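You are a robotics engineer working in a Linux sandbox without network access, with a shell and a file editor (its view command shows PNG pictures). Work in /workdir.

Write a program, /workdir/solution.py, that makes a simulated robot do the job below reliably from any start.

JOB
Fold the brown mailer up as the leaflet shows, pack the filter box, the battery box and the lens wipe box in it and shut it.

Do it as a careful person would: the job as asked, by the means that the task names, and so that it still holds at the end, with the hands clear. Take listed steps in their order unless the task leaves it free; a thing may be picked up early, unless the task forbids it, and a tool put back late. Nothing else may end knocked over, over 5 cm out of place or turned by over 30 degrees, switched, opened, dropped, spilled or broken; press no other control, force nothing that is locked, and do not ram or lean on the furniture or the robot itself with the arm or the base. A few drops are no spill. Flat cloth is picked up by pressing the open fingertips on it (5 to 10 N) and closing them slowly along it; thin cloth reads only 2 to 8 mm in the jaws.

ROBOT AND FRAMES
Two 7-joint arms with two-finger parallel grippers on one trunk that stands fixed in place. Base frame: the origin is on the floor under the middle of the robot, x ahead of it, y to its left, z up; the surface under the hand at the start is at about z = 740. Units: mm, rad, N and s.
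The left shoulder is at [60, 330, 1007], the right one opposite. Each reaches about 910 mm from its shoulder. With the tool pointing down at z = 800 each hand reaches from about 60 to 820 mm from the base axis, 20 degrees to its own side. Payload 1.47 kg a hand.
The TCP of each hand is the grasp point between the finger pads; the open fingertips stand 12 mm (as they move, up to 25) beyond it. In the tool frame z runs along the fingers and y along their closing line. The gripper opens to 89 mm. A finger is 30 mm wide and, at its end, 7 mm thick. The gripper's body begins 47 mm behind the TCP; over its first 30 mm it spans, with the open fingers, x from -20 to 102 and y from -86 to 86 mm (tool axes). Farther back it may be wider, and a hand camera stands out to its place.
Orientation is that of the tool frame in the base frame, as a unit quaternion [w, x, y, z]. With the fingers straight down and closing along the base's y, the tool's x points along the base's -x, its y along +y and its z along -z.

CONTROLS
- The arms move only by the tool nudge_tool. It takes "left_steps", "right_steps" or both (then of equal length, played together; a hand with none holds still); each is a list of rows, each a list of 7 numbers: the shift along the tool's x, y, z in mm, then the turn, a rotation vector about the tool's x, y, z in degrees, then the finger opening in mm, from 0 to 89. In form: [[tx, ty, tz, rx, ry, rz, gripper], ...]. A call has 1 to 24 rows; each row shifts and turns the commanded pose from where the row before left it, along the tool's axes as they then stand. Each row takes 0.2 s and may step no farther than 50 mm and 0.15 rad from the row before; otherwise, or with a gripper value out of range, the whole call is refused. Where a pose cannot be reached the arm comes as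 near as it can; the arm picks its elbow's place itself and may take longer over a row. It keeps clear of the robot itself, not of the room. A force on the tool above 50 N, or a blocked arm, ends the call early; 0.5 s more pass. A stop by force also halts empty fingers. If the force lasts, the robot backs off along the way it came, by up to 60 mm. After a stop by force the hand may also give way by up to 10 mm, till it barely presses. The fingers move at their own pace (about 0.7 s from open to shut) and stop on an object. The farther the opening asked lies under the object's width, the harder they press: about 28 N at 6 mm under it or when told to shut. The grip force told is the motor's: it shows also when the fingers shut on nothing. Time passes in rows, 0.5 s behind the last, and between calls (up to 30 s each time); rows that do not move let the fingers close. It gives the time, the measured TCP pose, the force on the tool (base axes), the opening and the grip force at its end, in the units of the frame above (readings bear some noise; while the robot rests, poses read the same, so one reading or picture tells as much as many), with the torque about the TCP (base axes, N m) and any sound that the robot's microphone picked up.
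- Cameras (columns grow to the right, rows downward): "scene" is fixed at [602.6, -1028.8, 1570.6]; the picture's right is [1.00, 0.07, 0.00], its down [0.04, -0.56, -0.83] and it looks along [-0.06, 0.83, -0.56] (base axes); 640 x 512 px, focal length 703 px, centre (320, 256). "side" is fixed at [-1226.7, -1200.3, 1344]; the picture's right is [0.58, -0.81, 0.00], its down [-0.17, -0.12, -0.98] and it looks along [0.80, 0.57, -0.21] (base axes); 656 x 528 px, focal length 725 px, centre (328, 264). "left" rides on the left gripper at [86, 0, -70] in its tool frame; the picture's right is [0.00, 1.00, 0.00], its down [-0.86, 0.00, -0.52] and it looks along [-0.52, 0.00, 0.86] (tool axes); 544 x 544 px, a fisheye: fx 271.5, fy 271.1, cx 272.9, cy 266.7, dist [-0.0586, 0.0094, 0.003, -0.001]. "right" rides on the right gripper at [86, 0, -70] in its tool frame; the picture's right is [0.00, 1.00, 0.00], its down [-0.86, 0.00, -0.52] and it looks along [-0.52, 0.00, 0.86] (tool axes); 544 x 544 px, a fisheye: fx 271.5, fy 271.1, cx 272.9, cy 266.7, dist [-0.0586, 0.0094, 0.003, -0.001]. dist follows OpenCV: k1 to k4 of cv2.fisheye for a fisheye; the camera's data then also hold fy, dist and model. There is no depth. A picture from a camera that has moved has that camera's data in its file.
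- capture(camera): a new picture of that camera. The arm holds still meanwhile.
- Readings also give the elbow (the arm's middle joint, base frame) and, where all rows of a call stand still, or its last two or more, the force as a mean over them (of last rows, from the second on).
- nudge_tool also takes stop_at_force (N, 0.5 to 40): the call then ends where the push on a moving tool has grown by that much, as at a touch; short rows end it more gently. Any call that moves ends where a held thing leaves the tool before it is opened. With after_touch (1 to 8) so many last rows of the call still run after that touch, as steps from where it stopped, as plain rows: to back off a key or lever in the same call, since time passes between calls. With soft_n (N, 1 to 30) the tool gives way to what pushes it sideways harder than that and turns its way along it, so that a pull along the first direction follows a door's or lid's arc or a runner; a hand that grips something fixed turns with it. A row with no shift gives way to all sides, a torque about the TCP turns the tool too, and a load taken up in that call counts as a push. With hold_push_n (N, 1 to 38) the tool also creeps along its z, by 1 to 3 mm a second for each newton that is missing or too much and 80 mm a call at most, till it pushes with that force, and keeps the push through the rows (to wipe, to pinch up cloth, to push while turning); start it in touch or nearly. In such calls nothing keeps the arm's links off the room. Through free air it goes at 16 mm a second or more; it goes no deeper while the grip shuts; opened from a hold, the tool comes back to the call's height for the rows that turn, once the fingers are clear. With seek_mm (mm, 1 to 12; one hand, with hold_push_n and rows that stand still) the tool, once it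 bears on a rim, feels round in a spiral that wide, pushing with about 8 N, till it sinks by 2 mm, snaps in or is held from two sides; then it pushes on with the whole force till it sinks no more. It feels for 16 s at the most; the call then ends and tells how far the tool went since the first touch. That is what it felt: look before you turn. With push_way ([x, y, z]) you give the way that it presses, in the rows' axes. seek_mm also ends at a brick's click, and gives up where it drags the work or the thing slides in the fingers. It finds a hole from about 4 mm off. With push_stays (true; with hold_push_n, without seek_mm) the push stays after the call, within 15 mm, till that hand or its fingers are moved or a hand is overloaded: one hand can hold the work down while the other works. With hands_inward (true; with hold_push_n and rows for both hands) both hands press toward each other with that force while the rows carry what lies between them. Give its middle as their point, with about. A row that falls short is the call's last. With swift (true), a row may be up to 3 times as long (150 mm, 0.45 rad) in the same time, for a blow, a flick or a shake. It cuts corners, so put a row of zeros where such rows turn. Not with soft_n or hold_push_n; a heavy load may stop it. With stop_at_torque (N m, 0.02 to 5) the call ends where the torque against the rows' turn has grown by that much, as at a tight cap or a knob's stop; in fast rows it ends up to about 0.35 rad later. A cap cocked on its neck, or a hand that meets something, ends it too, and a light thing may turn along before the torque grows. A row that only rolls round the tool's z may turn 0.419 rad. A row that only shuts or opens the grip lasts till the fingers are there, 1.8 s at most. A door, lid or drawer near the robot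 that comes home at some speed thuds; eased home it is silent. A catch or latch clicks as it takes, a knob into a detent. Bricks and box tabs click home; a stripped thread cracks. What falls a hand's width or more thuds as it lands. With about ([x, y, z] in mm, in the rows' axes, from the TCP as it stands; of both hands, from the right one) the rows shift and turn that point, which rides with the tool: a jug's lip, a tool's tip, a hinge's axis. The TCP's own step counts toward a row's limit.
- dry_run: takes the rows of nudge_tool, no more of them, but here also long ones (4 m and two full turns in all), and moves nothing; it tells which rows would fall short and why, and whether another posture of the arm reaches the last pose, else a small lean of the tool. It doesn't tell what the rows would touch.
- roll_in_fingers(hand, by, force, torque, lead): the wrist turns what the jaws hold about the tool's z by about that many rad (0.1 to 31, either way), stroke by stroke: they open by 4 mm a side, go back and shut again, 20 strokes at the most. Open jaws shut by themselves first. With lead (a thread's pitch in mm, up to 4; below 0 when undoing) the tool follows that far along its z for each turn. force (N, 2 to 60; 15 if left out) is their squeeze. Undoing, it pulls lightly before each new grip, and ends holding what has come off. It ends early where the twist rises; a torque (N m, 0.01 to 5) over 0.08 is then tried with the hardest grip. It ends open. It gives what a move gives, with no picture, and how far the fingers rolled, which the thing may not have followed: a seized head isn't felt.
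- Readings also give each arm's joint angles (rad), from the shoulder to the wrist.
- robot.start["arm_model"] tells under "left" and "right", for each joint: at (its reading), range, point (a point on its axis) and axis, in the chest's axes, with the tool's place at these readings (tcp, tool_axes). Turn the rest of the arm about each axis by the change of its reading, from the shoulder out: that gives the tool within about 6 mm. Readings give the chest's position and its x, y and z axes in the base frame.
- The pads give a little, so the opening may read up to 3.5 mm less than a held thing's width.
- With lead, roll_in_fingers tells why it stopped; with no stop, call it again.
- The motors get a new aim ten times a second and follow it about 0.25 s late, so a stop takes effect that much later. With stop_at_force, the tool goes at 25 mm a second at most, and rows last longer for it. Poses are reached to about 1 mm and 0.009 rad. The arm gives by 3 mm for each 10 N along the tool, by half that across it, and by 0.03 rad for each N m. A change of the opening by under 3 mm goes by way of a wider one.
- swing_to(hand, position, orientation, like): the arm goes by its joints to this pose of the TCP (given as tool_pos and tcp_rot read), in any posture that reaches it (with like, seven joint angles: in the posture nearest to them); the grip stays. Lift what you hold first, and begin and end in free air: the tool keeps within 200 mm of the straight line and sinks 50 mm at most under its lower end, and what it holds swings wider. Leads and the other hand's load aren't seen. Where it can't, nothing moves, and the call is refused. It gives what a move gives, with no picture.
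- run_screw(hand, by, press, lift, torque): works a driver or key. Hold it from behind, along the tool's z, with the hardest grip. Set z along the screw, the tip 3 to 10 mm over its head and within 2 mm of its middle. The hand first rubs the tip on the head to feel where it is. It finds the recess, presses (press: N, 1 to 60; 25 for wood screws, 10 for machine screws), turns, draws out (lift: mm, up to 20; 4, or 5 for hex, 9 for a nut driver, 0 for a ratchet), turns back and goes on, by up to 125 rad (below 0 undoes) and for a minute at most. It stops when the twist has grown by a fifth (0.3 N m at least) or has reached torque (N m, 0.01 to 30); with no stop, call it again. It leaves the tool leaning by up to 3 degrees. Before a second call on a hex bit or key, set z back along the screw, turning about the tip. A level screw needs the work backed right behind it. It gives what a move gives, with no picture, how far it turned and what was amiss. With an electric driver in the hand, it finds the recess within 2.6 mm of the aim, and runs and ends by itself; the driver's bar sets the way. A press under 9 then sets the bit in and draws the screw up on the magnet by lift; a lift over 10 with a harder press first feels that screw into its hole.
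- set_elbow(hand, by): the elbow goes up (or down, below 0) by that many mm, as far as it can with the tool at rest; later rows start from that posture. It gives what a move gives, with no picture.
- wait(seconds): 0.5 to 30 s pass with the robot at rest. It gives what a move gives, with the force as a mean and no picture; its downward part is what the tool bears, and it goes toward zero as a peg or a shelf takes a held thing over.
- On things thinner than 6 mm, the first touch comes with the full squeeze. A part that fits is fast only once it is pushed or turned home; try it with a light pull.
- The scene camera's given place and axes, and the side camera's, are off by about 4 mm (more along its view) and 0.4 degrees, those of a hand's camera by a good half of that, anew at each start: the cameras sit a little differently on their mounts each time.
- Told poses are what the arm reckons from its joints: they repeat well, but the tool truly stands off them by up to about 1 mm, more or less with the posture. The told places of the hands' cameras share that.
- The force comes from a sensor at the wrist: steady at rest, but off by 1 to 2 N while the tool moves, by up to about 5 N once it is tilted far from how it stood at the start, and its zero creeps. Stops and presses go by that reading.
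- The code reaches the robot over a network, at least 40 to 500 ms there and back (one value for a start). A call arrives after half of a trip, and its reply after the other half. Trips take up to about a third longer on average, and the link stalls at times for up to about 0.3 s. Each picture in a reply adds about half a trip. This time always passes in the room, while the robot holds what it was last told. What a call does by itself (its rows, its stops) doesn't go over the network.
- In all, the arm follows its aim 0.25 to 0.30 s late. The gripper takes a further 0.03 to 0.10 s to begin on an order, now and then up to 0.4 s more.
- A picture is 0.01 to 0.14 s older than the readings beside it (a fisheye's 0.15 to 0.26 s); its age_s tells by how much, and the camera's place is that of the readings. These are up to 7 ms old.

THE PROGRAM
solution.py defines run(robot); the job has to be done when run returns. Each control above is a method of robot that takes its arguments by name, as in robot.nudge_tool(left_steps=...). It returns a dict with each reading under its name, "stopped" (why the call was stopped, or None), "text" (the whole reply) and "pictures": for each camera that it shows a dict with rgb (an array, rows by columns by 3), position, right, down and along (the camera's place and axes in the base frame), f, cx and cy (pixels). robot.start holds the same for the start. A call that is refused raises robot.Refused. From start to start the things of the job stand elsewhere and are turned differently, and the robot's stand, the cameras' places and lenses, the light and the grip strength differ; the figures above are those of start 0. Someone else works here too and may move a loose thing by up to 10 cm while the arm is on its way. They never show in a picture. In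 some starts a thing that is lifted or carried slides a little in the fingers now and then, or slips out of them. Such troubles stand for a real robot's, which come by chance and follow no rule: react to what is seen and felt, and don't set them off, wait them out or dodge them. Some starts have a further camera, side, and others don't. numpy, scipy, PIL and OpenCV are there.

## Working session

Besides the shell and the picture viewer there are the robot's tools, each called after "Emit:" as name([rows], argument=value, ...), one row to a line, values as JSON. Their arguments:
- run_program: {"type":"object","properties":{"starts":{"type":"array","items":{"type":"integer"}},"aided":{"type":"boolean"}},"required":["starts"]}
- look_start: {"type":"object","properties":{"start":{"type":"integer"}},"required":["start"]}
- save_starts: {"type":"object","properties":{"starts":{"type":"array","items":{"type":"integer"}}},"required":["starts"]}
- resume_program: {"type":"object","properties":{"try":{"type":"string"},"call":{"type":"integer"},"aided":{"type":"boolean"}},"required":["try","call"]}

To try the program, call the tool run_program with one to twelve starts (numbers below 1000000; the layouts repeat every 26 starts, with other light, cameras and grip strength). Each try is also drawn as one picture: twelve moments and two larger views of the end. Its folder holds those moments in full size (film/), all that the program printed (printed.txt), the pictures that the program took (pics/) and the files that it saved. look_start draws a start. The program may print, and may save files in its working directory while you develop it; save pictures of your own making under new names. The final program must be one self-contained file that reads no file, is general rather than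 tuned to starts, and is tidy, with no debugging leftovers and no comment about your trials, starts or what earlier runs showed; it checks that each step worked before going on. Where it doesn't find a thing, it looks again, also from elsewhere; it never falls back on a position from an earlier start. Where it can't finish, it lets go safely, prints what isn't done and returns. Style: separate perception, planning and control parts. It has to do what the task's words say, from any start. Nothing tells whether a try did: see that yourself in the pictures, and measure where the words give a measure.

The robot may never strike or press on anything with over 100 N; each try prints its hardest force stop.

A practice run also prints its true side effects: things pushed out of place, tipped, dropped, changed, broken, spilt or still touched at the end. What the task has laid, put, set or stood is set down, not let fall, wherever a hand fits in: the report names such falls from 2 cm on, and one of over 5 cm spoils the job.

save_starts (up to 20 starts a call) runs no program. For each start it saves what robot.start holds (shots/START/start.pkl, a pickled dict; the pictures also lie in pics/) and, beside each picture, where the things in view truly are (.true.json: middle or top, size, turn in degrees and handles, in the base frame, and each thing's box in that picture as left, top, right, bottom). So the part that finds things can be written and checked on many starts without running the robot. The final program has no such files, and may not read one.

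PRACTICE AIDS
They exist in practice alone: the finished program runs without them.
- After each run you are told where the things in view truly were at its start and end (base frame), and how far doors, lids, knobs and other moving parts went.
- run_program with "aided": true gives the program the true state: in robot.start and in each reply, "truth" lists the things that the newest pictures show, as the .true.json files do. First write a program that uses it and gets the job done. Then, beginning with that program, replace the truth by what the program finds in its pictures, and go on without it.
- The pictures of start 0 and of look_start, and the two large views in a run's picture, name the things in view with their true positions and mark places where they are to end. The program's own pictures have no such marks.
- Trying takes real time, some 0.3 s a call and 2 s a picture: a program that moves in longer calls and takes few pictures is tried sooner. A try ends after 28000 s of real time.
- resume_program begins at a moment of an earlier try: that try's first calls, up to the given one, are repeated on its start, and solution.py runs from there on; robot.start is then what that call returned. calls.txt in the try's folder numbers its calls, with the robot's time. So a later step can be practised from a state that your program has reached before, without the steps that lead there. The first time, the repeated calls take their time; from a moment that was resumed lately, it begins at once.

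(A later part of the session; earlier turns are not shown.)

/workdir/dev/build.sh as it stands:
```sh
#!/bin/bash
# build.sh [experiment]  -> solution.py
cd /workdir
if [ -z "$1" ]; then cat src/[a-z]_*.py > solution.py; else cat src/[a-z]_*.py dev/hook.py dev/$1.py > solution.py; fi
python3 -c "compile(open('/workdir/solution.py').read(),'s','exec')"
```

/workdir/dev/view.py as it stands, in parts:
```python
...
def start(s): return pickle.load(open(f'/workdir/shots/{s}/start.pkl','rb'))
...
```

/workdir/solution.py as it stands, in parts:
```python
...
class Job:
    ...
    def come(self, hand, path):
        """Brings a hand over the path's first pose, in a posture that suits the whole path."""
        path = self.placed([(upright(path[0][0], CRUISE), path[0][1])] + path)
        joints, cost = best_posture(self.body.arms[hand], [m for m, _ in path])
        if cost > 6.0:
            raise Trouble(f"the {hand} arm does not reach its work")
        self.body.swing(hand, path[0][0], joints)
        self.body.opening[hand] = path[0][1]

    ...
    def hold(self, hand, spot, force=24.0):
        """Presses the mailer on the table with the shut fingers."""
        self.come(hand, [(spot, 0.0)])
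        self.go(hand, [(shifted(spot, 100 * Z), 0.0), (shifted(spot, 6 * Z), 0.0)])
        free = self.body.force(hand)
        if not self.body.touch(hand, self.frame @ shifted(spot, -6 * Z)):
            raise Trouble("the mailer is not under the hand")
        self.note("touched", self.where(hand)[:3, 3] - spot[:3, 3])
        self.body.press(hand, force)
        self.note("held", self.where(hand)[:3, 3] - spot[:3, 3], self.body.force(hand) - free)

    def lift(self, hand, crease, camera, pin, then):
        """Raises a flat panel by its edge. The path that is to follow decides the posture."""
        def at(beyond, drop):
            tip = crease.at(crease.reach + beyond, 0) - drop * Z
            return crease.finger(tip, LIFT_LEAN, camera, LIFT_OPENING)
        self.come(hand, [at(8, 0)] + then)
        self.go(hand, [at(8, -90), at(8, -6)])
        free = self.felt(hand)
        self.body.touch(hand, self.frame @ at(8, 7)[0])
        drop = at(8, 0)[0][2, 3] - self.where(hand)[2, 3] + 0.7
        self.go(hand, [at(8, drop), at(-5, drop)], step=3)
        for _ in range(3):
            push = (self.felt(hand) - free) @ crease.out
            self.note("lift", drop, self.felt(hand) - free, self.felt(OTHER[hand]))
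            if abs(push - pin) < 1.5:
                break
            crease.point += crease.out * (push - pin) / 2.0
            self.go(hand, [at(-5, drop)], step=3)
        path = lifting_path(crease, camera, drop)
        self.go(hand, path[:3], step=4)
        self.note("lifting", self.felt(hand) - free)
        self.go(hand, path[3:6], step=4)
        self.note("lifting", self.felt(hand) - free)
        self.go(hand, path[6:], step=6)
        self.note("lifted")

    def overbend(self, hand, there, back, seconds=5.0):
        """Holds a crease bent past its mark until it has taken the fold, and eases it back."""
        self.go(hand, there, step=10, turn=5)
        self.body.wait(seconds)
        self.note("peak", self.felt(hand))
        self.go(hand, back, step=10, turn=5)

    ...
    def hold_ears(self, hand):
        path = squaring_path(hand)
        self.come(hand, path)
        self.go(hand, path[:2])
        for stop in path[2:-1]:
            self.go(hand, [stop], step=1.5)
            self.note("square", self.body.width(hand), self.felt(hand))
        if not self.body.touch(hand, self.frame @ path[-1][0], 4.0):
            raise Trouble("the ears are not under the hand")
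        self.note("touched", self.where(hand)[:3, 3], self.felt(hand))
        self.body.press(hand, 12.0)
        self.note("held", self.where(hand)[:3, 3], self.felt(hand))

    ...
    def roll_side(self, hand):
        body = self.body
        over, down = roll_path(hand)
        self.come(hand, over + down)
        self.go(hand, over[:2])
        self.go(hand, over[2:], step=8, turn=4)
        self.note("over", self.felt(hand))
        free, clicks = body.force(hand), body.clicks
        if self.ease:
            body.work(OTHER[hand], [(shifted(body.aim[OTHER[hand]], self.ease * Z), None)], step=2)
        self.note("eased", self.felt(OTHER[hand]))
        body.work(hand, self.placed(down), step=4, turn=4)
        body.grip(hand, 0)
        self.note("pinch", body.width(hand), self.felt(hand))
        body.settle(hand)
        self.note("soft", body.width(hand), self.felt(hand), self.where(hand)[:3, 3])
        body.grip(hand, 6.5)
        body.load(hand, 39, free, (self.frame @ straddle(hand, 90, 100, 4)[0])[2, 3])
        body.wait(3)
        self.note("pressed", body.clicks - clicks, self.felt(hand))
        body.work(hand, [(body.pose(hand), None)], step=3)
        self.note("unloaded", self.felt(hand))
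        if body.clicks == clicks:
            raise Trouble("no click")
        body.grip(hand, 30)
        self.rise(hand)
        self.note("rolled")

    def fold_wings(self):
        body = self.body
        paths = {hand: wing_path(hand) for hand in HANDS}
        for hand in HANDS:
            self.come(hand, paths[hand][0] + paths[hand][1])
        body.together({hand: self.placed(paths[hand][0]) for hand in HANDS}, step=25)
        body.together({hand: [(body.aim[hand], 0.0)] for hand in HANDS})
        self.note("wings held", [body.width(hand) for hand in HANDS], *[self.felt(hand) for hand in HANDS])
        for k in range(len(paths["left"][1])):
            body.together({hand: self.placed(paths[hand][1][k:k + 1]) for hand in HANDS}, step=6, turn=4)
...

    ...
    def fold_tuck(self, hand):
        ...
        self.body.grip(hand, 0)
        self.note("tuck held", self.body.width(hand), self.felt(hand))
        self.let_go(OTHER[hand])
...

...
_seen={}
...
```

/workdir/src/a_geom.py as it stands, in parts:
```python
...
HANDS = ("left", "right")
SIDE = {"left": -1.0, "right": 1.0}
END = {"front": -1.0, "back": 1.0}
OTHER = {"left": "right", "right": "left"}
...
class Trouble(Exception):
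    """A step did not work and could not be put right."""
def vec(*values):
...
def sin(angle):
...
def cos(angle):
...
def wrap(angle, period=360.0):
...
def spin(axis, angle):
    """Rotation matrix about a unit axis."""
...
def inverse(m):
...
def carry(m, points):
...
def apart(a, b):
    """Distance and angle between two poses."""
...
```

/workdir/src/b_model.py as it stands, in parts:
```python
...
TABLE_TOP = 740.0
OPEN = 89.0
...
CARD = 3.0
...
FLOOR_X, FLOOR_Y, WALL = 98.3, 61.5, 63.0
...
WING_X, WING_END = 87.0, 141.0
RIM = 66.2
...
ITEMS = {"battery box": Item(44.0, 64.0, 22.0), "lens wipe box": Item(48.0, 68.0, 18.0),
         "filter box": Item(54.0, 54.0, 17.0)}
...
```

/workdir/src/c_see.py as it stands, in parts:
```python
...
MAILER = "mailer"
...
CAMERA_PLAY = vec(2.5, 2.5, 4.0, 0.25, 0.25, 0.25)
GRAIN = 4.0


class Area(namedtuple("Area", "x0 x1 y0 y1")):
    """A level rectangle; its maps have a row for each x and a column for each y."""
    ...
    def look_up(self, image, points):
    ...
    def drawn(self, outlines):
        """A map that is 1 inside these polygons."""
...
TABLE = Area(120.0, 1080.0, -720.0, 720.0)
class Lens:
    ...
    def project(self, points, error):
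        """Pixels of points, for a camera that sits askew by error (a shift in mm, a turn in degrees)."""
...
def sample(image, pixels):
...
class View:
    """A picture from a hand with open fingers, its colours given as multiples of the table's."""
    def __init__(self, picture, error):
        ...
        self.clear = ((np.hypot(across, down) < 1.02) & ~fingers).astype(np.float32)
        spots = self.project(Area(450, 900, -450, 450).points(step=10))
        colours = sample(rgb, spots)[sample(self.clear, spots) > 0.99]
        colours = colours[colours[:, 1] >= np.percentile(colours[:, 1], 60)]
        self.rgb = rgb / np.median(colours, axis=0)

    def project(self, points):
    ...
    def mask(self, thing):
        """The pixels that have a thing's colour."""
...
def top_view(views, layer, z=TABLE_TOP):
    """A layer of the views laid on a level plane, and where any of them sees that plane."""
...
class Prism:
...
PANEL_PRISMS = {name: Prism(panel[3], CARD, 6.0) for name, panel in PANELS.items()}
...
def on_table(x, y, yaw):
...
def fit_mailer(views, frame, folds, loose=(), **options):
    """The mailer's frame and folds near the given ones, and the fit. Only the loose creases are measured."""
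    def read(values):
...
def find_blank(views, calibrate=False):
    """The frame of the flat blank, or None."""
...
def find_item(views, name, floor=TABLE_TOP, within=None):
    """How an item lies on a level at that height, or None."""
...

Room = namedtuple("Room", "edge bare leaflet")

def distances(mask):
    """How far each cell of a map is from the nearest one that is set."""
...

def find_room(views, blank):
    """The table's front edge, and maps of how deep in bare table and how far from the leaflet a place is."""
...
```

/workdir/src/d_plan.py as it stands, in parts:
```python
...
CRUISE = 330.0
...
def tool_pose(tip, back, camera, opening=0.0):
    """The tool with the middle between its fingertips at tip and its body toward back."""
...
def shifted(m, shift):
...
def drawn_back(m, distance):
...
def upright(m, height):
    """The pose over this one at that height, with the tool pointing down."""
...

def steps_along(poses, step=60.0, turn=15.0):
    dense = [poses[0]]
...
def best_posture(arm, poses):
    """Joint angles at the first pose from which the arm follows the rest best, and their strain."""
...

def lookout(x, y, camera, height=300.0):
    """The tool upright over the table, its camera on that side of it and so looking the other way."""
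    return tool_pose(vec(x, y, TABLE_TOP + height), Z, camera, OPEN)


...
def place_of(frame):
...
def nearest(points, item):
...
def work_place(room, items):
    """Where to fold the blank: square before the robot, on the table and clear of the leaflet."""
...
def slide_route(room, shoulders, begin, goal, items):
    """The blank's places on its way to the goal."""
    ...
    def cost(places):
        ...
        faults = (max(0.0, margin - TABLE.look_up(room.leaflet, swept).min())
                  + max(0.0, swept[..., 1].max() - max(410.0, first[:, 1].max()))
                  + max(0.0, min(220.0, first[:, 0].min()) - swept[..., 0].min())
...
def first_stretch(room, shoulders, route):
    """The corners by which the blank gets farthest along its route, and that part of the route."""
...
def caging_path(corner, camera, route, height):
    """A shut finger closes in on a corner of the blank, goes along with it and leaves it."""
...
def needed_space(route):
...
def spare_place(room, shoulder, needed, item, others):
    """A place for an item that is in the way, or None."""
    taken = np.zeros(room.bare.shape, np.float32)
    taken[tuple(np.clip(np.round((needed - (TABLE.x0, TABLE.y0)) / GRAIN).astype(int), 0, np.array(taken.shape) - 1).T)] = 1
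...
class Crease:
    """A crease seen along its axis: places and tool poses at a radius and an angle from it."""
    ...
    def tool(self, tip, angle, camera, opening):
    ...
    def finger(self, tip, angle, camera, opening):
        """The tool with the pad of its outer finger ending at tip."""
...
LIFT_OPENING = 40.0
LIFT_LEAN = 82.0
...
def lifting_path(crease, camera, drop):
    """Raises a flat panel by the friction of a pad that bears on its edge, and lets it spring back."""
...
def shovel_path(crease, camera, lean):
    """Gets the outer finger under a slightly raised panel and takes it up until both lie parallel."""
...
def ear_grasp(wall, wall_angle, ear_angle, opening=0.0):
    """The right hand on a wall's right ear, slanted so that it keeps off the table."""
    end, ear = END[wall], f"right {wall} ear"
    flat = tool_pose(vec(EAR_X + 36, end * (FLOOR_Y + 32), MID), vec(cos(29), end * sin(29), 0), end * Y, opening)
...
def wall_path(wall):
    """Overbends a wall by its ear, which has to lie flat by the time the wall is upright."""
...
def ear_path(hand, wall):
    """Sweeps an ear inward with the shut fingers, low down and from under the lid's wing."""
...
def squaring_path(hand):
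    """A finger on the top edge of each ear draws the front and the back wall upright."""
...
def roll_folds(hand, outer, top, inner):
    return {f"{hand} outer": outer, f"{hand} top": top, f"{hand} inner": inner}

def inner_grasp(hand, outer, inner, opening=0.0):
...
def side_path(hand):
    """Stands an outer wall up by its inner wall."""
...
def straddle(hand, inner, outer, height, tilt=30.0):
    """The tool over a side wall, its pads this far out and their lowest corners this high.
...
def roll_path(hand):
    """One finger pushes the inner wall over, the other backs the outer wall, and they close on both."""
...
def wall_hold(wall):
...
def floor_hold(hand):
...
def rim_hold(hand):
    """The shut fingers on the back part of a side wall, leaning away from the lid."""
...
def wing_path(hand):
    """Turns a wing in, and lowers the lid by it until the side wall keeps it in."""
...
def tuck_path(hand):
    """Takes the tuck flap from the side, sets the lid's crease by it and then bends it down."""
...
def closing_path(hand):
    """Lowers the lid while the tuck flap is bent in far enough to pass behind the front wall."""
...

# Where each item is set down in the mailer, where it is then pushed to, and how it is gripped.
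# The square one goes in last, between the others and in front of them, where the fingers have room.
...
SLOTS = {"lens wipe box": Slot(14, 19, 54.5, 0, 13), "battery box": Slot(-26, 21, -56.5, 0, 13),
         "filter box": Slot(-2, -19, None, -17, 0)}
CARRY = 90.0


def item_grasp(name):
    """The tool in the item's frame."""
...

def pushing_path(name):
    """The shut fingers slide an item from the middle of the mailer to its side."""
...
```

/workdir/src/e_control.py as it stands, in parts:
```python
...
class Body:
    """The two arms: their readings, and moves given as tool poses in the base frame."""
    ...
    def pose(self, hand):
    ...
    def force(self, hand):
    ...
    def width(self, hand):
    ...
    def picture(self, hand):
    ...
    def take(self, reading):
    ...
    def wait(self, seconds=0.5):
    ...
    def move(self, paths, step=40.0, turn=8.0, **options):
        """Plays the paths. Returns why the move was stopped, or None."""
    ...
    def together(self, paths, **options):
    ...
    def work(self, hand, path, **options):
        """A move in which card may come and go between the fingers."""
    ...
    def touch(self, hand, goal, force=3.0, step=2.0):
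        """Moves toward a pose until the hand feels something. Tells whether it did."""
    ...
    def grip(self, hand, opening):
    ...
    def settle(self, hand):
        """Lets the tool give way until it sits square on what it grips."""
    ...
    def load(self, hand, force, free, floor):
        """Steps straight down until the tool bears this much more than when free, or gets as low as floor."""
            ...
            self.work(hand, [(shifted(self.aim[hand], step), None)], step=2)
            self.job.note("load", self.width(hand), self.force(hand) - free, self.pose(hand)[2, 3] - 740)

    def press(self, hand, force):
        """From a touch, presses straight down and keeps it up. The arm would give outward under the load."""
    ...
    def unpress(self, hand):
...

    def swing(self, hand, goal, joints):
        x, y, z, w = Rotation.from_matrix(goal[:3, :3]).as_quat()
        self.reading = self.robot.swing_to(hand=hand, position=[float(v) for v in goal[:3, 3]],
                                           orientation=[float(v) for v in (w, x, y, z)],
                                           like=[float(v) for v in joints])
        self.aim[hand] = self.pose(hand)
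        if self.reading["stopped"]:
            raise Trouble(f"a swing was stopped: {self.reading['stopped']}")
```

```bash
cd /workdir; python3 - <<'E'
p='/workdir/src/c_see.py'; s=open(p).read()
s=s.replace('''        spots = self.project(Area(450, 900, -450, 450).points(step=10))
        colours = sample(rgb, spots)[sample(self.clear, spots) > 0.99]
        colours = colours[colours[:, 1] >= np.percentile(colours[:, 1], 60)]
        self.rgb = rgb / np.median(colours, axis=0)
''','''        spots = self.project(Area(200, 950, -560, 460).points(step=10))
        colours = sample(rgb, spots)[sample(self.clear, spots) > 0.99]
        self.rgb = rgb / np.median(colours[colours[:, 2] >= np.percentile(colours[:, 2], 65)], axis=0)
''')
a=s.index('def find_room'); 
s=s[:a]+'''def straight_edges(colour, usable):
    """The rows of a map along which its colour changes from one row to the next."""
    change = np.linalg.norm(np.roll(colour, 1, axis=0) - np.roll(colour, -1, axis=0), axis=2)
    line = vec(*(np.median(row[use]) if use.sum() > 35 else 0.0 for row, use in zip(change, usable)))
    return np.flatnonzero((line > 0.1) & (line >= np.roll(line, 1)) & (line >= np.roll(line, -1)))


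def find_room(views, blank):
    """The table's front edge, and maps of how far a place is within the table and from the leaflet. Or None."""
    (red, seen), (green, _), (blue, _) = (top_view(views, lambda view: np.log(view.rgb[..., k])) for k in range(3))
    colour = cv2.GaussianBlur(np.dstack([green, 3 * (red - blue), 3 * (red - green)]), (0, 0), 1.0)
    x, y, _ = np.moveaxis(TABLE.points(), 2, 0)
    from_blank = distances(TABLE.drawn([carry(blank, prism.faces[0]) for prism in PANEL_PRISMS.values()]))
    usable = (from_blank > 16) & (distances(~seen) > 12)
    fronts = x[straight_edges(colour, usable & (y > -450) & (y < 300) & (x < 560)), 0]
    if not len(fronts):
        return None
    edge = float(fronts.max())
    ends = y[0, straight_edges(colour.transpose(1, 0, 2), (usable & (x > edge + 20) & (y < -440)).T)]
    brown = top_view(views, lambda view: view.mask(MAILER))[0] * ((from_blank > 12) & (x > edge + 300) & (y > -150))
    drawings = cv2.morphologyEx((brown > 0.5).astype(np.uint8), cv2.MORPH_OPEN, np.ones((3, 3), np.uint8)) > 0
    leaflet = np.zeros(seen.shape, np.float32)
    if drawings.any():
        spots = np.column_stack([x[drawings], y[drawings]])
        leaflet = TABLE.drawn([cv2.convexHull(np.float32(np.vstack([spots, spots + (400, 0), spots + (0, 400)])))[:, 0]])
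    table = seen & (x > edge) & (y > ends.max(initial=TABLE.y0)) & (y < LEFT_LIMIT)
    return Room(edge, distances(~table), np.minimum(distances(leaflet), 1000.0) - 30.0)
'''
s=s.replace('"edge bare leaflet"','"edge within leaflet"').replace('GRAIN = 4.0\n','GRAIN = 4.0\nLEFT_LIMIT = 420.0\n')
open(p,'w').write(s)

p='/workdir/src/d_plan.py'; s=open(p).read()
s=s.replace('room.bare','room.within').replace('max(410.0, first','max(LEFT_LIMIT, first')
s=s.replace('''def steps_along(''','''def overhead(arm, m):
    """The pose from which a hand goes down to this one: high up, upright and well within reach."""
    away = (m[:3, 3] - arm.points[0]) * (1, 1, 0)
    return upright(shifted(m, -max(0.0, 1 - 620 / np.linalg.norm(away)) * away), TABLE_TOP + CRUISE)


def steps_along(''')
a=s.index('def item_grasp'); b=s.index('def pushing_path')
s=s[:a]+'''def item_grasp(size, grip_at, tilt):
    """The tool in an item's frame."""
    tip = vec(0, grip_at, max(5.5, size.height - 20) + 15 * sin(tilt))
    return tool_pose(tip, vec(0, -sin(tilt), cos(tilt)), -Y, size.width)


def ways_round(item):
    """The item as it is seen from each side from which it can be taken across its narrow width."""
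    turns = range(0, 360, 90 if item.size.width == item.size.length else 180)
    return [item.frame @ pose(rotation=spin(Z, turn)) for turn in turns]


def aside_path(item, place):
    """An item's poses to another place on the table."""
    there = pose((*place, TABLE_TOP), item[:3, :3])
    return [item, shifted(item, SKIM * Z), shifted(there, SKIM * Z), there]


def carrying_path(frame, slot, item):
    """An item's poses from where it lies, round the upright lid and over the wall, to its slot."""
    item = inverse(frame) @ item
    side = math.copysign(1.0, item[0, 3])
    beside = side * max(250.0, abs(item[0, 3]))
    stops = [(beside, -25, SKIM), (side * 175, -25, SKIM), (side * 160, -25, CARRY), (slot.x, -25, CARRY),
             (slot.x, slot.y, CARRY), (slot.x, slot.y, CARD)]
    clear = [pose((beside, item[1, 3], SKIM), item[:3, :3])]
    return [frame @ m for m in [item, shifted(item, SKIM * Z)] + clear + [pose(stop) for stop in stops]]


# Points on the gripper, its camera and the wrist, in the tool's frame.
HAND = np.array([(x, y, z) for x, width, z in ((0, 55, 0), (0, 86, -45), (104, 16, -62), (114, 16, -88), (-58, 17, -95),
                                               (42, 0, -200), (-42, 0, -200), (0, 42, -200)) for y in (-width, width)], float)


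def crowding(room, tools, frame=None):
    """How far a hand at these poses comes too near to the leaflet, or to the raised lid of a mailer at frame."""
    points = np.vstack([carry(tool, HAND) for tool in steps_along(tools, 25.0)])
    leaning = 0.3 * (points[:, 2] - TABLE_TOP)
    worst = max(0.0, 10 - (TABLE.look_up(room.leaflet, points) + leaning).min())
    if frame is not None:
        x, y, z = carry(inverse(frame), points).T
        worst = max(worst, np.min([WING_END + 15 - np.abs(x), 25 - np.abs(y - FLOOR_Y), 260 - z], axis=0).max())
    return worst


'''+s[b:]
s=s.replace('CARRY = 90.0','SKIM, CARRY = 32.0, 84.0')
s=s.replace('''def lookout(x, y, camera, height=300.0):
    """The tool upright over the table, its camera on that side of it and so looking the other way."""
    return tool_pose(vec(x, y, TABLE_TOP + height), Z, camera, OPEN)
''','''def lookout(hand, x, middle, out, outward):
    """A hand upright over the table, this far to its side of the middle, looking outward or inward."""
    side = -SIDE[hand] * Y
    return tool_pose(vec(x, middle, TABLE_TOP + CRUISE - 20) + out * side, Z, -side if outward else side, OPEN)
''')
open(p,'w').write(s)

p='/workdir/src/e_control.py'; s=open(p).read()
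a=s.index('    def swing(')
s=s[:a]+'''    def swing(self, hand, goal, joints):
        x, y, z, w = Rotation.from_matrix(goal[:3, :3]).as_quat()
        try:
            self.take(self.robot.swing_to(hand=hand, position=[float(v) for v in goal[:3, 3]],
                                          orientation=[float(v) for v in (w, x, y, z)], like=[float(v) for v in joints]))
        except self.robot.Refused as refusal:
            raise Trouble(f"the {hand} arm cannot swing there: {refusal}") from None
        self.aim[hand] = self.pose(hand)
        if self.reading["stopped"]:
            raise Trouble(f"a swing was stopped: {self.reading['stopped']}")

    def stand(self, hand, goal):
        """Swings a hand to a pose in free air, unless it is there."""
        distance, angle = apart(self.aim[hand], goal)
        if distance > 25 or angle > 10:
            self.swing(hand, goal, best_posture(self.arms[hand], [goal])[0])

    def stand_both(self, goals):
        """Stands both hands, in the order in which they are not in each other's way."""
        first, second = sorted(HANDS, key=lambda hand: SIDE[hand] * (goals[hand][1, 3] - self.aim[hand][1, 3]))
        try:
            self.stand(first, goals[first])
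        except Trouble:
            first, second = second, first
            self.stand(first, goals[first])
        self.stand(second, goals[second])

    def open_wide(self, hands):
        hands = [hand for hand in hands if self.width(hand) < OPEN - 5]
        if hands:
            self.move({hand: [(self.aim[hand], OPEN)] for hand in hands})
'''
s=s.replace('self.job.note("load"','self.note("load"')
open(p,'w').write(s)
E
cat > src/f_job.py <<'E'
# ---------------------------------------------------------------------------
# The job
# ---------------------------------------------------------------------------

class Job:
    def __init__(self, robot):
        self.body = Body(robot)
        self.errors = {hand: np.zeros(6) for hand in HANDS}
        self.shoulders = np.array([self.body.arms[hand].points[0, :2] for hand in HANDS])
        self.room = None
        self.frame = None
        self.folds = {}
        self.items = {}

    # Looking

    def view(self, hand):
        return View(self.body.picture(hand), self.errors[hand])

    def views(self, x, middle, out, outward):
        self.body.stand_both({hand: lookout(hand, x, middle, out, outward) for hand in HANDS})
        self.body.open_wide(HANDS)
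        return [self.view(hand) for hand in HANDS]

    def survey(self):
        """Finds the flat blank, the items and what bounds the table, and learns how the cameras sit."""
        views = self.views(520, 0, 220, True)
        for station in ((520, 0, 120, False), (600, -30, 360, True), (420, 0, 300, True)):
            views += self.views(*station)
            frame = find_blank(views, calibrate=True)
            room = None if frame is None else find_room(views, frame)
            items = {name: find_item(views, name) for name in ITEMS}
            if room and all(items.values()):
                self.frame, self.room, self.items = frame, room, items
                self.note("survey", room.edge, *self.errors.values())
                return
        missing = [name for name in ITEMS if not items[name]]
        raise Trouble(f"the {missing[0] if missing else 'mailer'} was not found")

    def look(self, **expected):
        """Measures the mailer anew, with the creases that are now expected at other angles."""
        views = self.views(self.frame[0, 3] - 100, self.frame[1, 3], 125, False)
        folds = {**self.folds, **{name.replace("_", " "): angle for name, angle in expected.items()}}
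        self.frame, self.folds, fit = fit_mailer(views, self.frame, folds, list(folds))
        self.note("look", fit.share * 100, fit.count)
        return views

    def find(self, name):
        """Looks for an item all over the table."""
        views = []
        for station in ((520, 0, 220, True), (520, 0, 120, False), (600, -30, 360, True), (420, 0, 300, True)):
            views += self.views(*station)
            self.items[name] = find_item(views, name)
            if self.items[name]:
                return
        raise Trouble(f"the {name} was not found")

    # Moving about

    def placed(self, path):
        return [(self.frame @ m, opening) for m, opening in path]

    def go(self, hand, path, **options):
        self.body.go(hand, self.placed(path), **options)

    def where(self, hand):
        return inverse(self.frame) @ self.body.aim[hand]

    def felt(self, hand):
        return self.frame[:3, :3].T @ self.body.force(hand)

    def posture(self, hand, tools):
        arm = self.body.arms[hand]
        return best_posture(arm, [overhead(arm, tools[0])] + tools)

    def enter(self, hand, tools, opening):
        """Brings a hand over the first of these poses, in a posture that suits them all."""
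        joints, cost = self.posture(hand, tools)
        self.note("enter", hand, cost)
        if cost > 6.0:
            raise Trouble(f"the {hand} arm does not reach its work")
        self.body.swing(hand, overhead(self.body.arms[hand], tools[0]), joints)
        self.body.opening[hand] = opening

    def come(self, hand, path):
        """Like enter, for a path on the mailer; the other hand makes way if it has nothing to do."""
        if self.body.aim[OTHER[hand]][2, 3] > TABLE_TOP + CRUISE - 30:
            self.park(OTHER[hand])
        self.enter(hand, [self.frame @ m for m, _ in path], path[0][1])

    def rise(self, hand, distance=60.0):
        self.body.unpress(hand)
        away = drawn_back(self.body.aim[hand], distance)
        self.body.go(hand, [(away, None), (overhead(self.body.arms[hand], away), None)])

    def park(self, hand):
        if SIDE[hand] * (self.frame[1, 3] - self.body.aim[hand][1, 3]) < 290:
            self.body.stand(hand, lookout(hand, 340, self.frame[1, 3], 320, True))

    # Clearing the way and sliding the blank into place

    def arrange(self):
        self.survey()
        goal = work_place(self.room, self.items)
        for _ in range(10):
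            place = place_of(self.frame)
            there = np.linalg.norm((place - goal)[:2]) < 8 and abs(wrap(place[2] - goal[2])) < 2.5
            route = place[None] if there else slide_route(self.room, self.shoulders, place, goal, self.items)
            needed = needed_space(route)
            blocking = [name for name in ITEMS if self.hindering(name, needed)]
            self.note("arrange", goal, len(route), *blocking)
            for name in sorted(blocking, key=lambda name: -nearest(needed, self.items[name])):
                if self.hindering(name, needed):
                    self.put_aside(name, needed)
            if there and not blocking:
                return
            if not blocking:
                self.slide(*first_stretch(self.room, self.shoulders, route))
            self.survey()
        raise Trouble("the blank could not be slid to where it can be folded")

    def others(self, name):
        return [item for other, item in self.items.items() if other != name]

    def hindering(self, name, needed):
        item = self.items[name]
        return (nearest(needed, item) < 10
                or any(nearest(other.frame[:2, 3], item) < 55 for other in self.others(name)))

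    def slide(self, cage, route):
        body = self.body
        if len(route) < 2:
            raise Trouble("the hands cannot get at the blank")
        corners = sorted(cage, key=lambda corner: -carry(on_table(*route[0]), corner)[1])
        paths = {}
        for hand, corner in zip(HANDS, corners):
            def cost(camera):
                tools = [m for m, _ in caging_path(corner, camera, route, 0.0)]
                return self.posture(hand, tools)[1] + 0.2 * crowding(self.room, tools)
            camera = min((Y, -Y), key=cost)
            paths[hand] = caging_path(corner, camera, route, 0.0)
            self.come(hand, [(inverse(self.frame) @ m, opening) for m, opening in paths[hand]])
            body.go(hand, [(shifted(paths[hand][0][0], height * Z), 0.0) for height in (120, 32)])
            body.touch(hand, shifted(paths[hand][0][0], -5 * Z))
            height = body.aim[hand][2, 3] - paths[hand][0][0][2, 3]
            self.note("cage", hand, height)
            paths[hand] = caging_path(corner, camera, route, height + 0.6)
            if height > 6:
                break
        else:
            body.together({hand: paths[hand][:2] for hand in HANDS}, step=3)
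            self.note("caged", *[body.force(hand) for hand in HANDS])
            body.together({hand: paths[hand][2:-1] for hand in HANDS}, step=12, turn=4)
            self.note("slid", *[body.force(hand) for hand in HANDS])
            body.together({hand: paths[hand][-1:] for hand in HANDS}, step=3)
        for hand in paths:
            self.rise(hand)

    # Handling the items

    def pick(self, name, hand, grip_at, tilt, route, frame=None):
        """Takes an item up. Returns the item's poses from there on, and the tool's pose in the item's frame."""
        body = self.body
        near = False
        for _ in range(6):
            item = self.items[name]
            grasp = item_grasp(item.size, grip_at, tilt)
            if not near:
                def cost(way):
                    tools = [m @ grasp for m in route(way)]
                    return (self.posture(hand, tools)[1] + 0.2 * crowding(self.room, [shifted(tools[0], 150 * Z)] + tools[:3], frame)
                            + 0.002 * apart(tools[0], tools[-1])[1])
                way = min(ways_round(item), key=cost)
                self.park(OTHER[hand])
                self.enter(hand, [m @ grasp for m in route(way)], OPEN)
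            body.go(hand, [(shifted(way @ grasp, 70 * Z), OPEN)])
            seen = find_item([self.view(hand)], name)
            if seen is None:
                self.rise(hand)
                self.find(name)
                near = False
                continue
            self.items[name] = seen
            planned, way = way, min(ways_round(seen), key=lambda m: apart(m, way)[1])
            distance, angle = apart(planned, way)
            self.note("hover", name, distance, angle, seen.share * 100)
            near = distance < 40 and angle < 20 and seen.size == item.size
            if distance > 12 or not near:
                if not near:
                    self.rise(hand)
                continue
            body.go(hand, [(shifted(way @ grasp, (item.size.height + 8) * Z), item.size.width + 26)], step=20)
            if not body.touch(hand, way @ grasp, 4.0, 5.0):
                body.grip(hand, item.size.width - 6)
                self.note("gripped", body.width(hand))
                if abs(body.width(hand) - item.size.width) < 4:
                    return route(way)[1:], grasp
            body.grip(hand, min(OPEN, item.size.width + 26))
        raise Trouble(f"the {name} could not be gripped")

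    def set_down(self, hand, name, tool):
        body = self.body
        body.go(hand, [(shifted(tool, 8 * Z), None)], step=15)
        body.touch(hand, shifted(tool, -2 * Z))
        self.note("set down", body.aim[hand][:3, 3] - tool[:3, 3], body.width(hand))
        body.grip(hand, self.items[name].size.width + 9)
        body.go(hand, [(shifted(tool, 45 * Z), None)], step=15)

    def put_aside(self, name, needed):
        item = self.items[name]
        hand = "left" if item.frame[1, 3] > self.frame[1, 3] else "right"
        place = spare_place(self.room, self.shoulders[HANDS.index(hand)], needed, item, self.others(name))
        if place is None:
            raise Trouble(f"there is no other place for the {name}")
        path, grasp = self.pick(name, hand, 0.0, 13.0, lambda way: aside_path(way, place))
        self.body.go(hand, [(m @ grasp, None) for m in path[:-1]], step=25)
        self.set_down(hand, name, path[-1] @ grasp)
        self.items[name] = self.items[name]._replace(frame=path[-1])
        self.rise(hand)

    def pack(self, name):
        body, slot = self.body, SLOTS[name]
        hand = "left" if self.items[name].frame[1, 3] > self.frame[1, 3] else "right"
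        path, grasp = self.pick(name, hand, slot.grip_at, slot.tilt, lambda way: carrying_path(self.frame, slot, way), self.frame)
        body.go(hand, [(m @ grasp, None) for m in path[:-1]], step=25)
        self.set_down(hand, name, path[-1] @ grasp)
        if slot.pushed_to is not None:
            behind, push, away = pushing_path(name)
            body.grip(hand, 0)
            self.go(hand, behind, step=15)
            self.go(hand, push, step=4)
            self.note("pushed", self.felt(hand))
            self.go(hand, away, step=15)
        self.rise(hand, 90)

    # Folding

    def hold(self, hand, spot, force=24.0):
        """Presses the mailer on the table with the shut fingers."""
        self.come(hand, [(spot, 0.0)])
        self.go(hand, [(shifted(spot, 100 * Z), 0.0), (shifted(spot, 6 * Z), 0.0)])
        free = self.body.force(hand)
        if not self.body.touch(hand, self.frame @ shifted(spot, -6 * Z)):
            raise Trouble("the mailer is not under the hand")
        self.note("touched", self.where(hand)[:3, 3] - spot[:3, 3])
        self.body.press(hand, force)
        self.note("held", self.where(hand)[:3, 3] - spot[:3, 3], self.body.force(hand) - free)

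    def lift(self, hand, crease, camera, pin, then):
        """Raises a flat panel by its edge. The path that is to follow decides the posture."""
        def at(beyond, drop):
            tip = crease.at(crease.reach + beyond, 0) - drop * Z
            return crease.finger(tip, LIFT_LEAN, camera, LIFT_OPENING)
        self.come(hand, [at(8, 0)] + then)
        self.go(hand, [at(8, -90), at(8, -6)])
        free = self.felt(hand)
        self.body.touch(hand, self.frame @ at(8, 7)[0])
        drop = at(8, 0)[0][2, 3] - self.where(hand)[2, 3] + 0.7
        self.go(hand, [at(8, drop), at(-5, drop)], step=3)
        for _ in range(3):
            push = (self.felt(hand) - free) @ crease.out
            self.note("lift", drop, self.felt(hand) - free, self.felt(OTHER[hand]))
            if abs(push - pin) < 1.5:
                break
            crease.point += crease.out * (push - pin) / 2.0
            self.go(hand, [at(-5, drop)], step=3)
        path = lifting_path(crease, camera, drop)
        self.go(hand, path[:6], step=4)
        self.note("lifting", self.felt(hand) - free)
        self.go(hand, path[6:], step=6)

    def overbend(self, hand, there, back, seconds=5.0):
        """Holds a crease bent past its mark until it has taken the fold, and eases it back."""
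        self.go(hand, there, step=10, turn=5)
        self.body.wait(seconds)
        self.note("peak", self.felt(hand))
        self.go(hand, back, step=10, turn=5)

    def raise_wall(self, wall):
        end = END[wall]
        crease = Crease(f"right {wall} ear", along=end * (FLOOR_Y + 26))
        there, back = wall_path(wall)
        self.hold("left", wall_hold(wall))
        self.lift("right", crease, end * Y, 8.0, there)
        self.go("right", shovel_path(crease, end * Y, 60) + [ear_grasp(wall, 0, 60, LIFT_OPENING)], step=8)
        self.body.grip("right", 0)
        self.note("grasp", self.body.width("right"))
        self.rise("left")
        self.park("left")
        self.overbend("right", there, back, 6.0)
        self.body.grip("right", 30)
        self.rise("right")

    def hold_floor(self, hand):
        self.hold(hand, floor_hold(hand))

    def hold_ears(self, hand):
        path = squaring_path(hand)
        self.come(hand, path)
        self.go(hand, path[:2])
        self.go(hand, path[2:-1], step=1.5)
        self.note("square", self.body.width(hand), self.felt(hand))
        if not self.body.touch(hand, self.frame @ path[-1][0], 4.0):
            raise Trouble("the ears are not under the hand")
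        self.note("touched", self.where(hand)[:3, 3], self.felt(hand))
        self.body.press(hand, 12.0)
        self.note("held", self.where(hand)[:3, 3], self.felt(hand))

    def fold_ear(self, hand, wall):
        there, back = ear_path(hand, wall)
        self.come(hand, there)
        self.go(hand, there[:2])
        self.go(hand, there[2:], step=8)
        self.note("ear", self.felt(hand))
        self.body.wait(4)
        self.go(hand, back, step=10)
        self.rise(hand)

    def raise_side(self, hand):
        crease = Crease(f"{hand} inner")
        there, back = side_path(hand)
        self.lift(hand, crease, Y, 9.0, there)
        self.go(hand, shovel_path(crease, Y, 75) + [inner_grasp(hand, 0, 67, LIFT_OPENING)], step=8)
        self.body.grip(hand, 0)
        self.note("grasp", self.body.width(hand), self.felt(hand))
        self.overbend(hand, there, back, 3.0)
        self.body.grip(hand, 30)
        self.rise(hand)

    def roll_side(self, hand, ease):
        body = self.body
        over, down = roll_path(hand)
        self.come(hand, over + down)
        self.go(hand, over[:2])
        self.go(hand, over[2:], step=8, turn=4)
        self.note("over", self.felt(hand))
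        free, clicks = body.force(hand), body.clicks
        if ease:
            body.work(OTHER[hand], [(shifted(body.aim[OTHER[hand]], ease * Z), None)], step=2)
        self.note("eased", self.felt(OTHER[hand]))
        body.work(hand, self.placed(down), step=4, turn=4)
        body.grip(hand, 0)
        self.note("pinch", body.width(hand), self.felt(hand))
        body.settle(hand)
        self.note("soft", body.width(hand), self.felt(hand), self.where(hand)[:3, 3])
        body.grip(hand, 6.5)
        body.load(hand, 39, free, (self.frame @ straddle(hand, 90, 100, 4)[0])[2, 3])
        body.wait(3)
        self.note("pressed", body.clicks - clicks, self.felt(hand))
        body.work(hand, [(body.pose(hand), None)], step=3)
        if body.clicks == clicks:
            raise Trouble("no click")
        body.grip(hand, 30)
        self.rise(hand)

    def fold_wings(self):
        body = self.body
        paths = {hand: wing_path(hand) for hand in HANDS}
        for hand in HANDS:
            self.enter(hand, [self.frame @ m for m, _ in paths[hand][0] + paths[hand][1]], 44.0)
        body.together({hand: self.placed(paths[hand][0]) for hand in HANDS}, step=25)
        body.together({hand: [(body.aim[hand], 0.0)] for hand in HANDS})
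        self.note("wings held", [body.width(hand) for hand in HANDS], *[self.felt(hand) for hand in HANDS])
        body.together({hand: self.placed(paths[hand][1]) for hand in HANDS}, step=6, turn=4)
        self.note("wings", *[self.felt(hand) for hand in HANDS])

    def let_go(self, hand):
        self.body.grip(hand, 24)
        self.rise(hand, 70)

    def fold_tuck(self, hand):
        reach, lower, bend, back = tuck_path(hand)
        self.let_go(hand)
        self.come(hand, reach + lower + bend)
        self.go(hand, reach, step=25)
        self.body.grip(hand, 0)
        self.note("tuck held", self.body.width(hand), self.felt(hand))
        self.let_go(OTHER[hand])
        self.hold(OTHER[hand], rim_hold(OTHER[hand]), 20.0)
        self.overbend(hand, lower, bend[:1])
        self.overbend(hand, bend[1:], back)
        self.let_go(hand)

    def shut_lid(self, hand):
        path = closing_path(hand)
        self.come(hand, path)
        self.go(hand, path[:1])
        for stop in path[1:]:
            self.body.work(hand, self.placed([stop]), step=4, turn=3)
            self.note("shut", self.body.width(hand), self.felt(hand))
        spot = tool_pose(vec(0, -42, RIM - 1), Z, SIDE[hand] * X)
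        self.body.work(hand, self.placed([(shifted(spot, 6 * Z), 0.0)]), step=4, turn=3)
        self.body.touch(hand, self.frame @ spot, 9.0)
        self.body.wait(6)
        self.note("pressed", self.where(hand)[:3, 3] - spot[:3, 3], self.felt(hand))
        self.rise(hand)
        self.rise(OTHER[hand])

    def walls(self):
        self.raise_wall("front")
        self.look(front=78, right_front_ear=10)
        self.raise_wall("back")
        self.look(back=76, right_back_ear=10, lid=0)

    def ears(self):
        for hand in HANDS:
            self.hold_floor(OTHER[hand])
            for wall in END:
                self.fold_ear(hand, wall)
            self.rise(OTHER[hand])
            self.look(**{f"{hand}_{wall}_ear": 78 for wall in END})

    def sides(self):
        for hand in ("right", "left"):
            self.hold_floor(OTHER[hand])
            self.raise_side(hand)
            self.rise(OTHER[hand])
            self.look(**roll_folds(hand, 45, 2, 27))

    def rolls(self):
        self.hold_ears("left")
        self.roll_side("right", 7.0)
        self.rise("left")
        self.look(front=90, back=90, right_front_ear=90, right_back_ear=90, **roll_folds("right", 90, 90, 90))
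        self.hold_floor("right")
        self.roll_side("left", 0.0)
        self.rise("right")
        self.look(left_front_ear=90, left_back_ear=90, **roll_folds("left", 90, 90, 90))

    def packing(self):
        for name in SLOTS:
            self.pack(name)
            self.look()

    def closing(self):
        self.fold_wings()
        self.fold_tuck("right")
        self.shut_lid("right")
        self.look(lid=90, tuck=90, left_wing=90, right_wing=90)


def run(robot):
    job = Job(robot)
    try:
        for step in (job.arrange, job.walls, job.ears, job.sides, job.rolls, job.packing, job.closing):
            step()
        print("The mailer is folded, packed and shut.")
    except Trouble as trouble:
        print(f"Not done: {trouble}.")
E
cat > dev/hook.py <<'E'



import pickle as _pickle, sys as _sys
np.set_printoptions(suppress=True, precision=1, linewidth=200)
AB={'left':'L','right':'R','front':'f','back':'b','inner':'in','outer':'out','wall':'','lid':'lid','tuck':'tuck','flap':'','ear':'e','wing':'w','top':'top'}
_LOG=open('log.txt','w',buffering=1); _PICS=[]; _seen={}; _JOB=[]; _calls=[0]
def _p(*a): print(*a,file=_LOG)
def angles(truth):
    o={}
    for t in truth or []:
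        if 'now' in t: o[''.join(AB[x] for x in t['name'].replace('lid wing','wing').split()[2:])]='%.0f'%(t['now']+0.001)
        if t['name']=='brown mailer': o['~']='%d,%d,%d_y%.0f'%(*t['centre'],t['yaw'])+('_t%.0f'%t['tilt'] if t['tilt'] else '')
        if t['name'] in ITEMS: o[t['name'][:3]]='%d,%d,%d_y%.0f'%(*t['centre'],t['yaw'])+('_t%.0f'%t['tilt'] if t['tilt'] else '')
    return o
def _note(self,tag,*v):
    job=_JOB[0]; out=[]; r=job.body.reading
    for k,a in sorted(angles(job.body.robot.truth).items()):
        if _seen.get(k,'0')!=a and a!='-0': out.append(k+'='+a)
        _seen[k]=a
    _p('%5.1f #%d'%(r['time'],_calls[0]),tag,*[np.round(x,1) if not isinstance(x,str) else x for x in v],'|',*out)
    if tag in('look','survey'): _p('      seen',place_of(job.frame),*['%s=%.0f'%(''.join(AB[x] for x in k.split()),a) for k,a in job.folds.items()])
Job.note=Body.note=_note
def shot(job,*cams):
    for c in cams or ('scene',): job.body.robot.capture(camera=c); job.note('pic',c)
def true_folds(truth):
    return {t['name'][13:].replace(' wall top',' top').replace(' wall','').replace('lid wing','wing').replace(' flap',''):t['now'] for t in truth if 'now' in t}
_STD=('time','chest','truth','left_tool_pos','right_tool_pos','left_tcp_rot','right_tcp_rot','left_force','right_force','left_mean','right_mean','left_torque','right_torque','left_width','right_width','left_finger','right_finger','left_joint','right_joint','left_elbow','right_elbow','left_still','right_still','left joints allow','right joints allow')
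class _Spy:
    def __init__(s,r): s._r=r; s.start=r.start; s.Refused=r.Refused; s.truth=r.start.get('truth')
    def __getattr__(s,n):
        f=getattr(s._r,n)
        def g(*a,**k):
            _calls[0]+=1
            r=f(*a,**k); s.truth=r.get('truth')
            if n!='capture':
                for l in r['text'].split('\n'):
                    if l.strip() and not l.startswith(_STD) and 'stop_at_force' not in k: _p('   >>',l[:150])
            else:
                job=_JOB[0]
                with open('pics.pkl','ab') as o: _pickle.dump(dict(call=_calls[0],hand=k['camera'],pic=r['pictures'][k['camera']],truth=r.get('truth'),frame=job.frame,folds=dict(job.folds),err={h:e.copy() for h,e in job.errors.items()}),o)
            return r
        return g
_init=Job.__init__
def _inited(self,robot): _JOB[:]=[self]; _init(self,_Spy(robot))
Job.__init__=_inited
_tinit=Trouble.__init__
def _trouble(self,*a): _p('   !! TROUBLE',*a); _tinit(self,*a)
Trouble.__init__=_trouble
E
: > dev/x0.py; dev/build.sh x0; python3 /tmp/c3.py runs/054*/survey.pkl 2>&1 | tail -3; sed -i 's/room.bare/room.within/g' /tmp/c3.py;  python3 /tmp/c3.py runs/054*/survey.pkl | cut -c1-200
```

```text
    im[(room.bare>0)&(room.bare<5)]=(0,255,0); im[np.abs(room.leaflet)<3]=(255,0,255); im=im[::-1,::-1].copy()
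        ^^^^^^^^^
AttributeError: 'Room' object has no attribute 'bare'
0 |  -0.4   0.0  -0.5 sh0.98 |  -0.7  -0.4  -0.3 sh0.79 h22 |  -1.1  -0.0   0.0 sh0.86 h18 |   1.2  -0.0  -0.5 sh0.81 h17 | edge | 348.0 | [495. -20. -90.] | 39 | 13 | 2.2 0.6s | [-0.7 -3.3  2.7  0.  
15 |   0.9   1.2   0.1 sh1.00 |   1.8   2.8   0.1 sh0.80 h22 |   3.2   0.9   0.2 sh0.82 h18 |  -0.6   1.1   0.6 sh0.93 h17 | edge | 400.0 | [508. -20. -90.] | 7 | 7 | 2.5 0.3s | [-1.6 -0.7  1.2  0.1 -
20 |  -1.1   0.4  -0.5 sh0.98 |  -0.6   0.5   0.3 sh0.87 h22 |   1.3   0.2  -0.0 sh0.80 h18 |  -0.9   1.9   0.2 sh0.82 h17 | edge | 396.0 | [504. -20. -90.] | 35 | 8 | 2.4 0.5s | [-1.   0.7  1.9  0.1 
23 |   0.8   1.0  -0.8 sh0.95 |  -0.8  -1.5  -0.3 sh0.83 h22 |  -2.3  -0.7  -0.5 sh0.82 h18 |   2.5   3.4  -0.7 sh0.87 h17 | edge | 348.0 | [495. -20. -90.] | 11 | 11 | 2.2 0.3s | [-1.5 -1.4 -1.8  0.2
```

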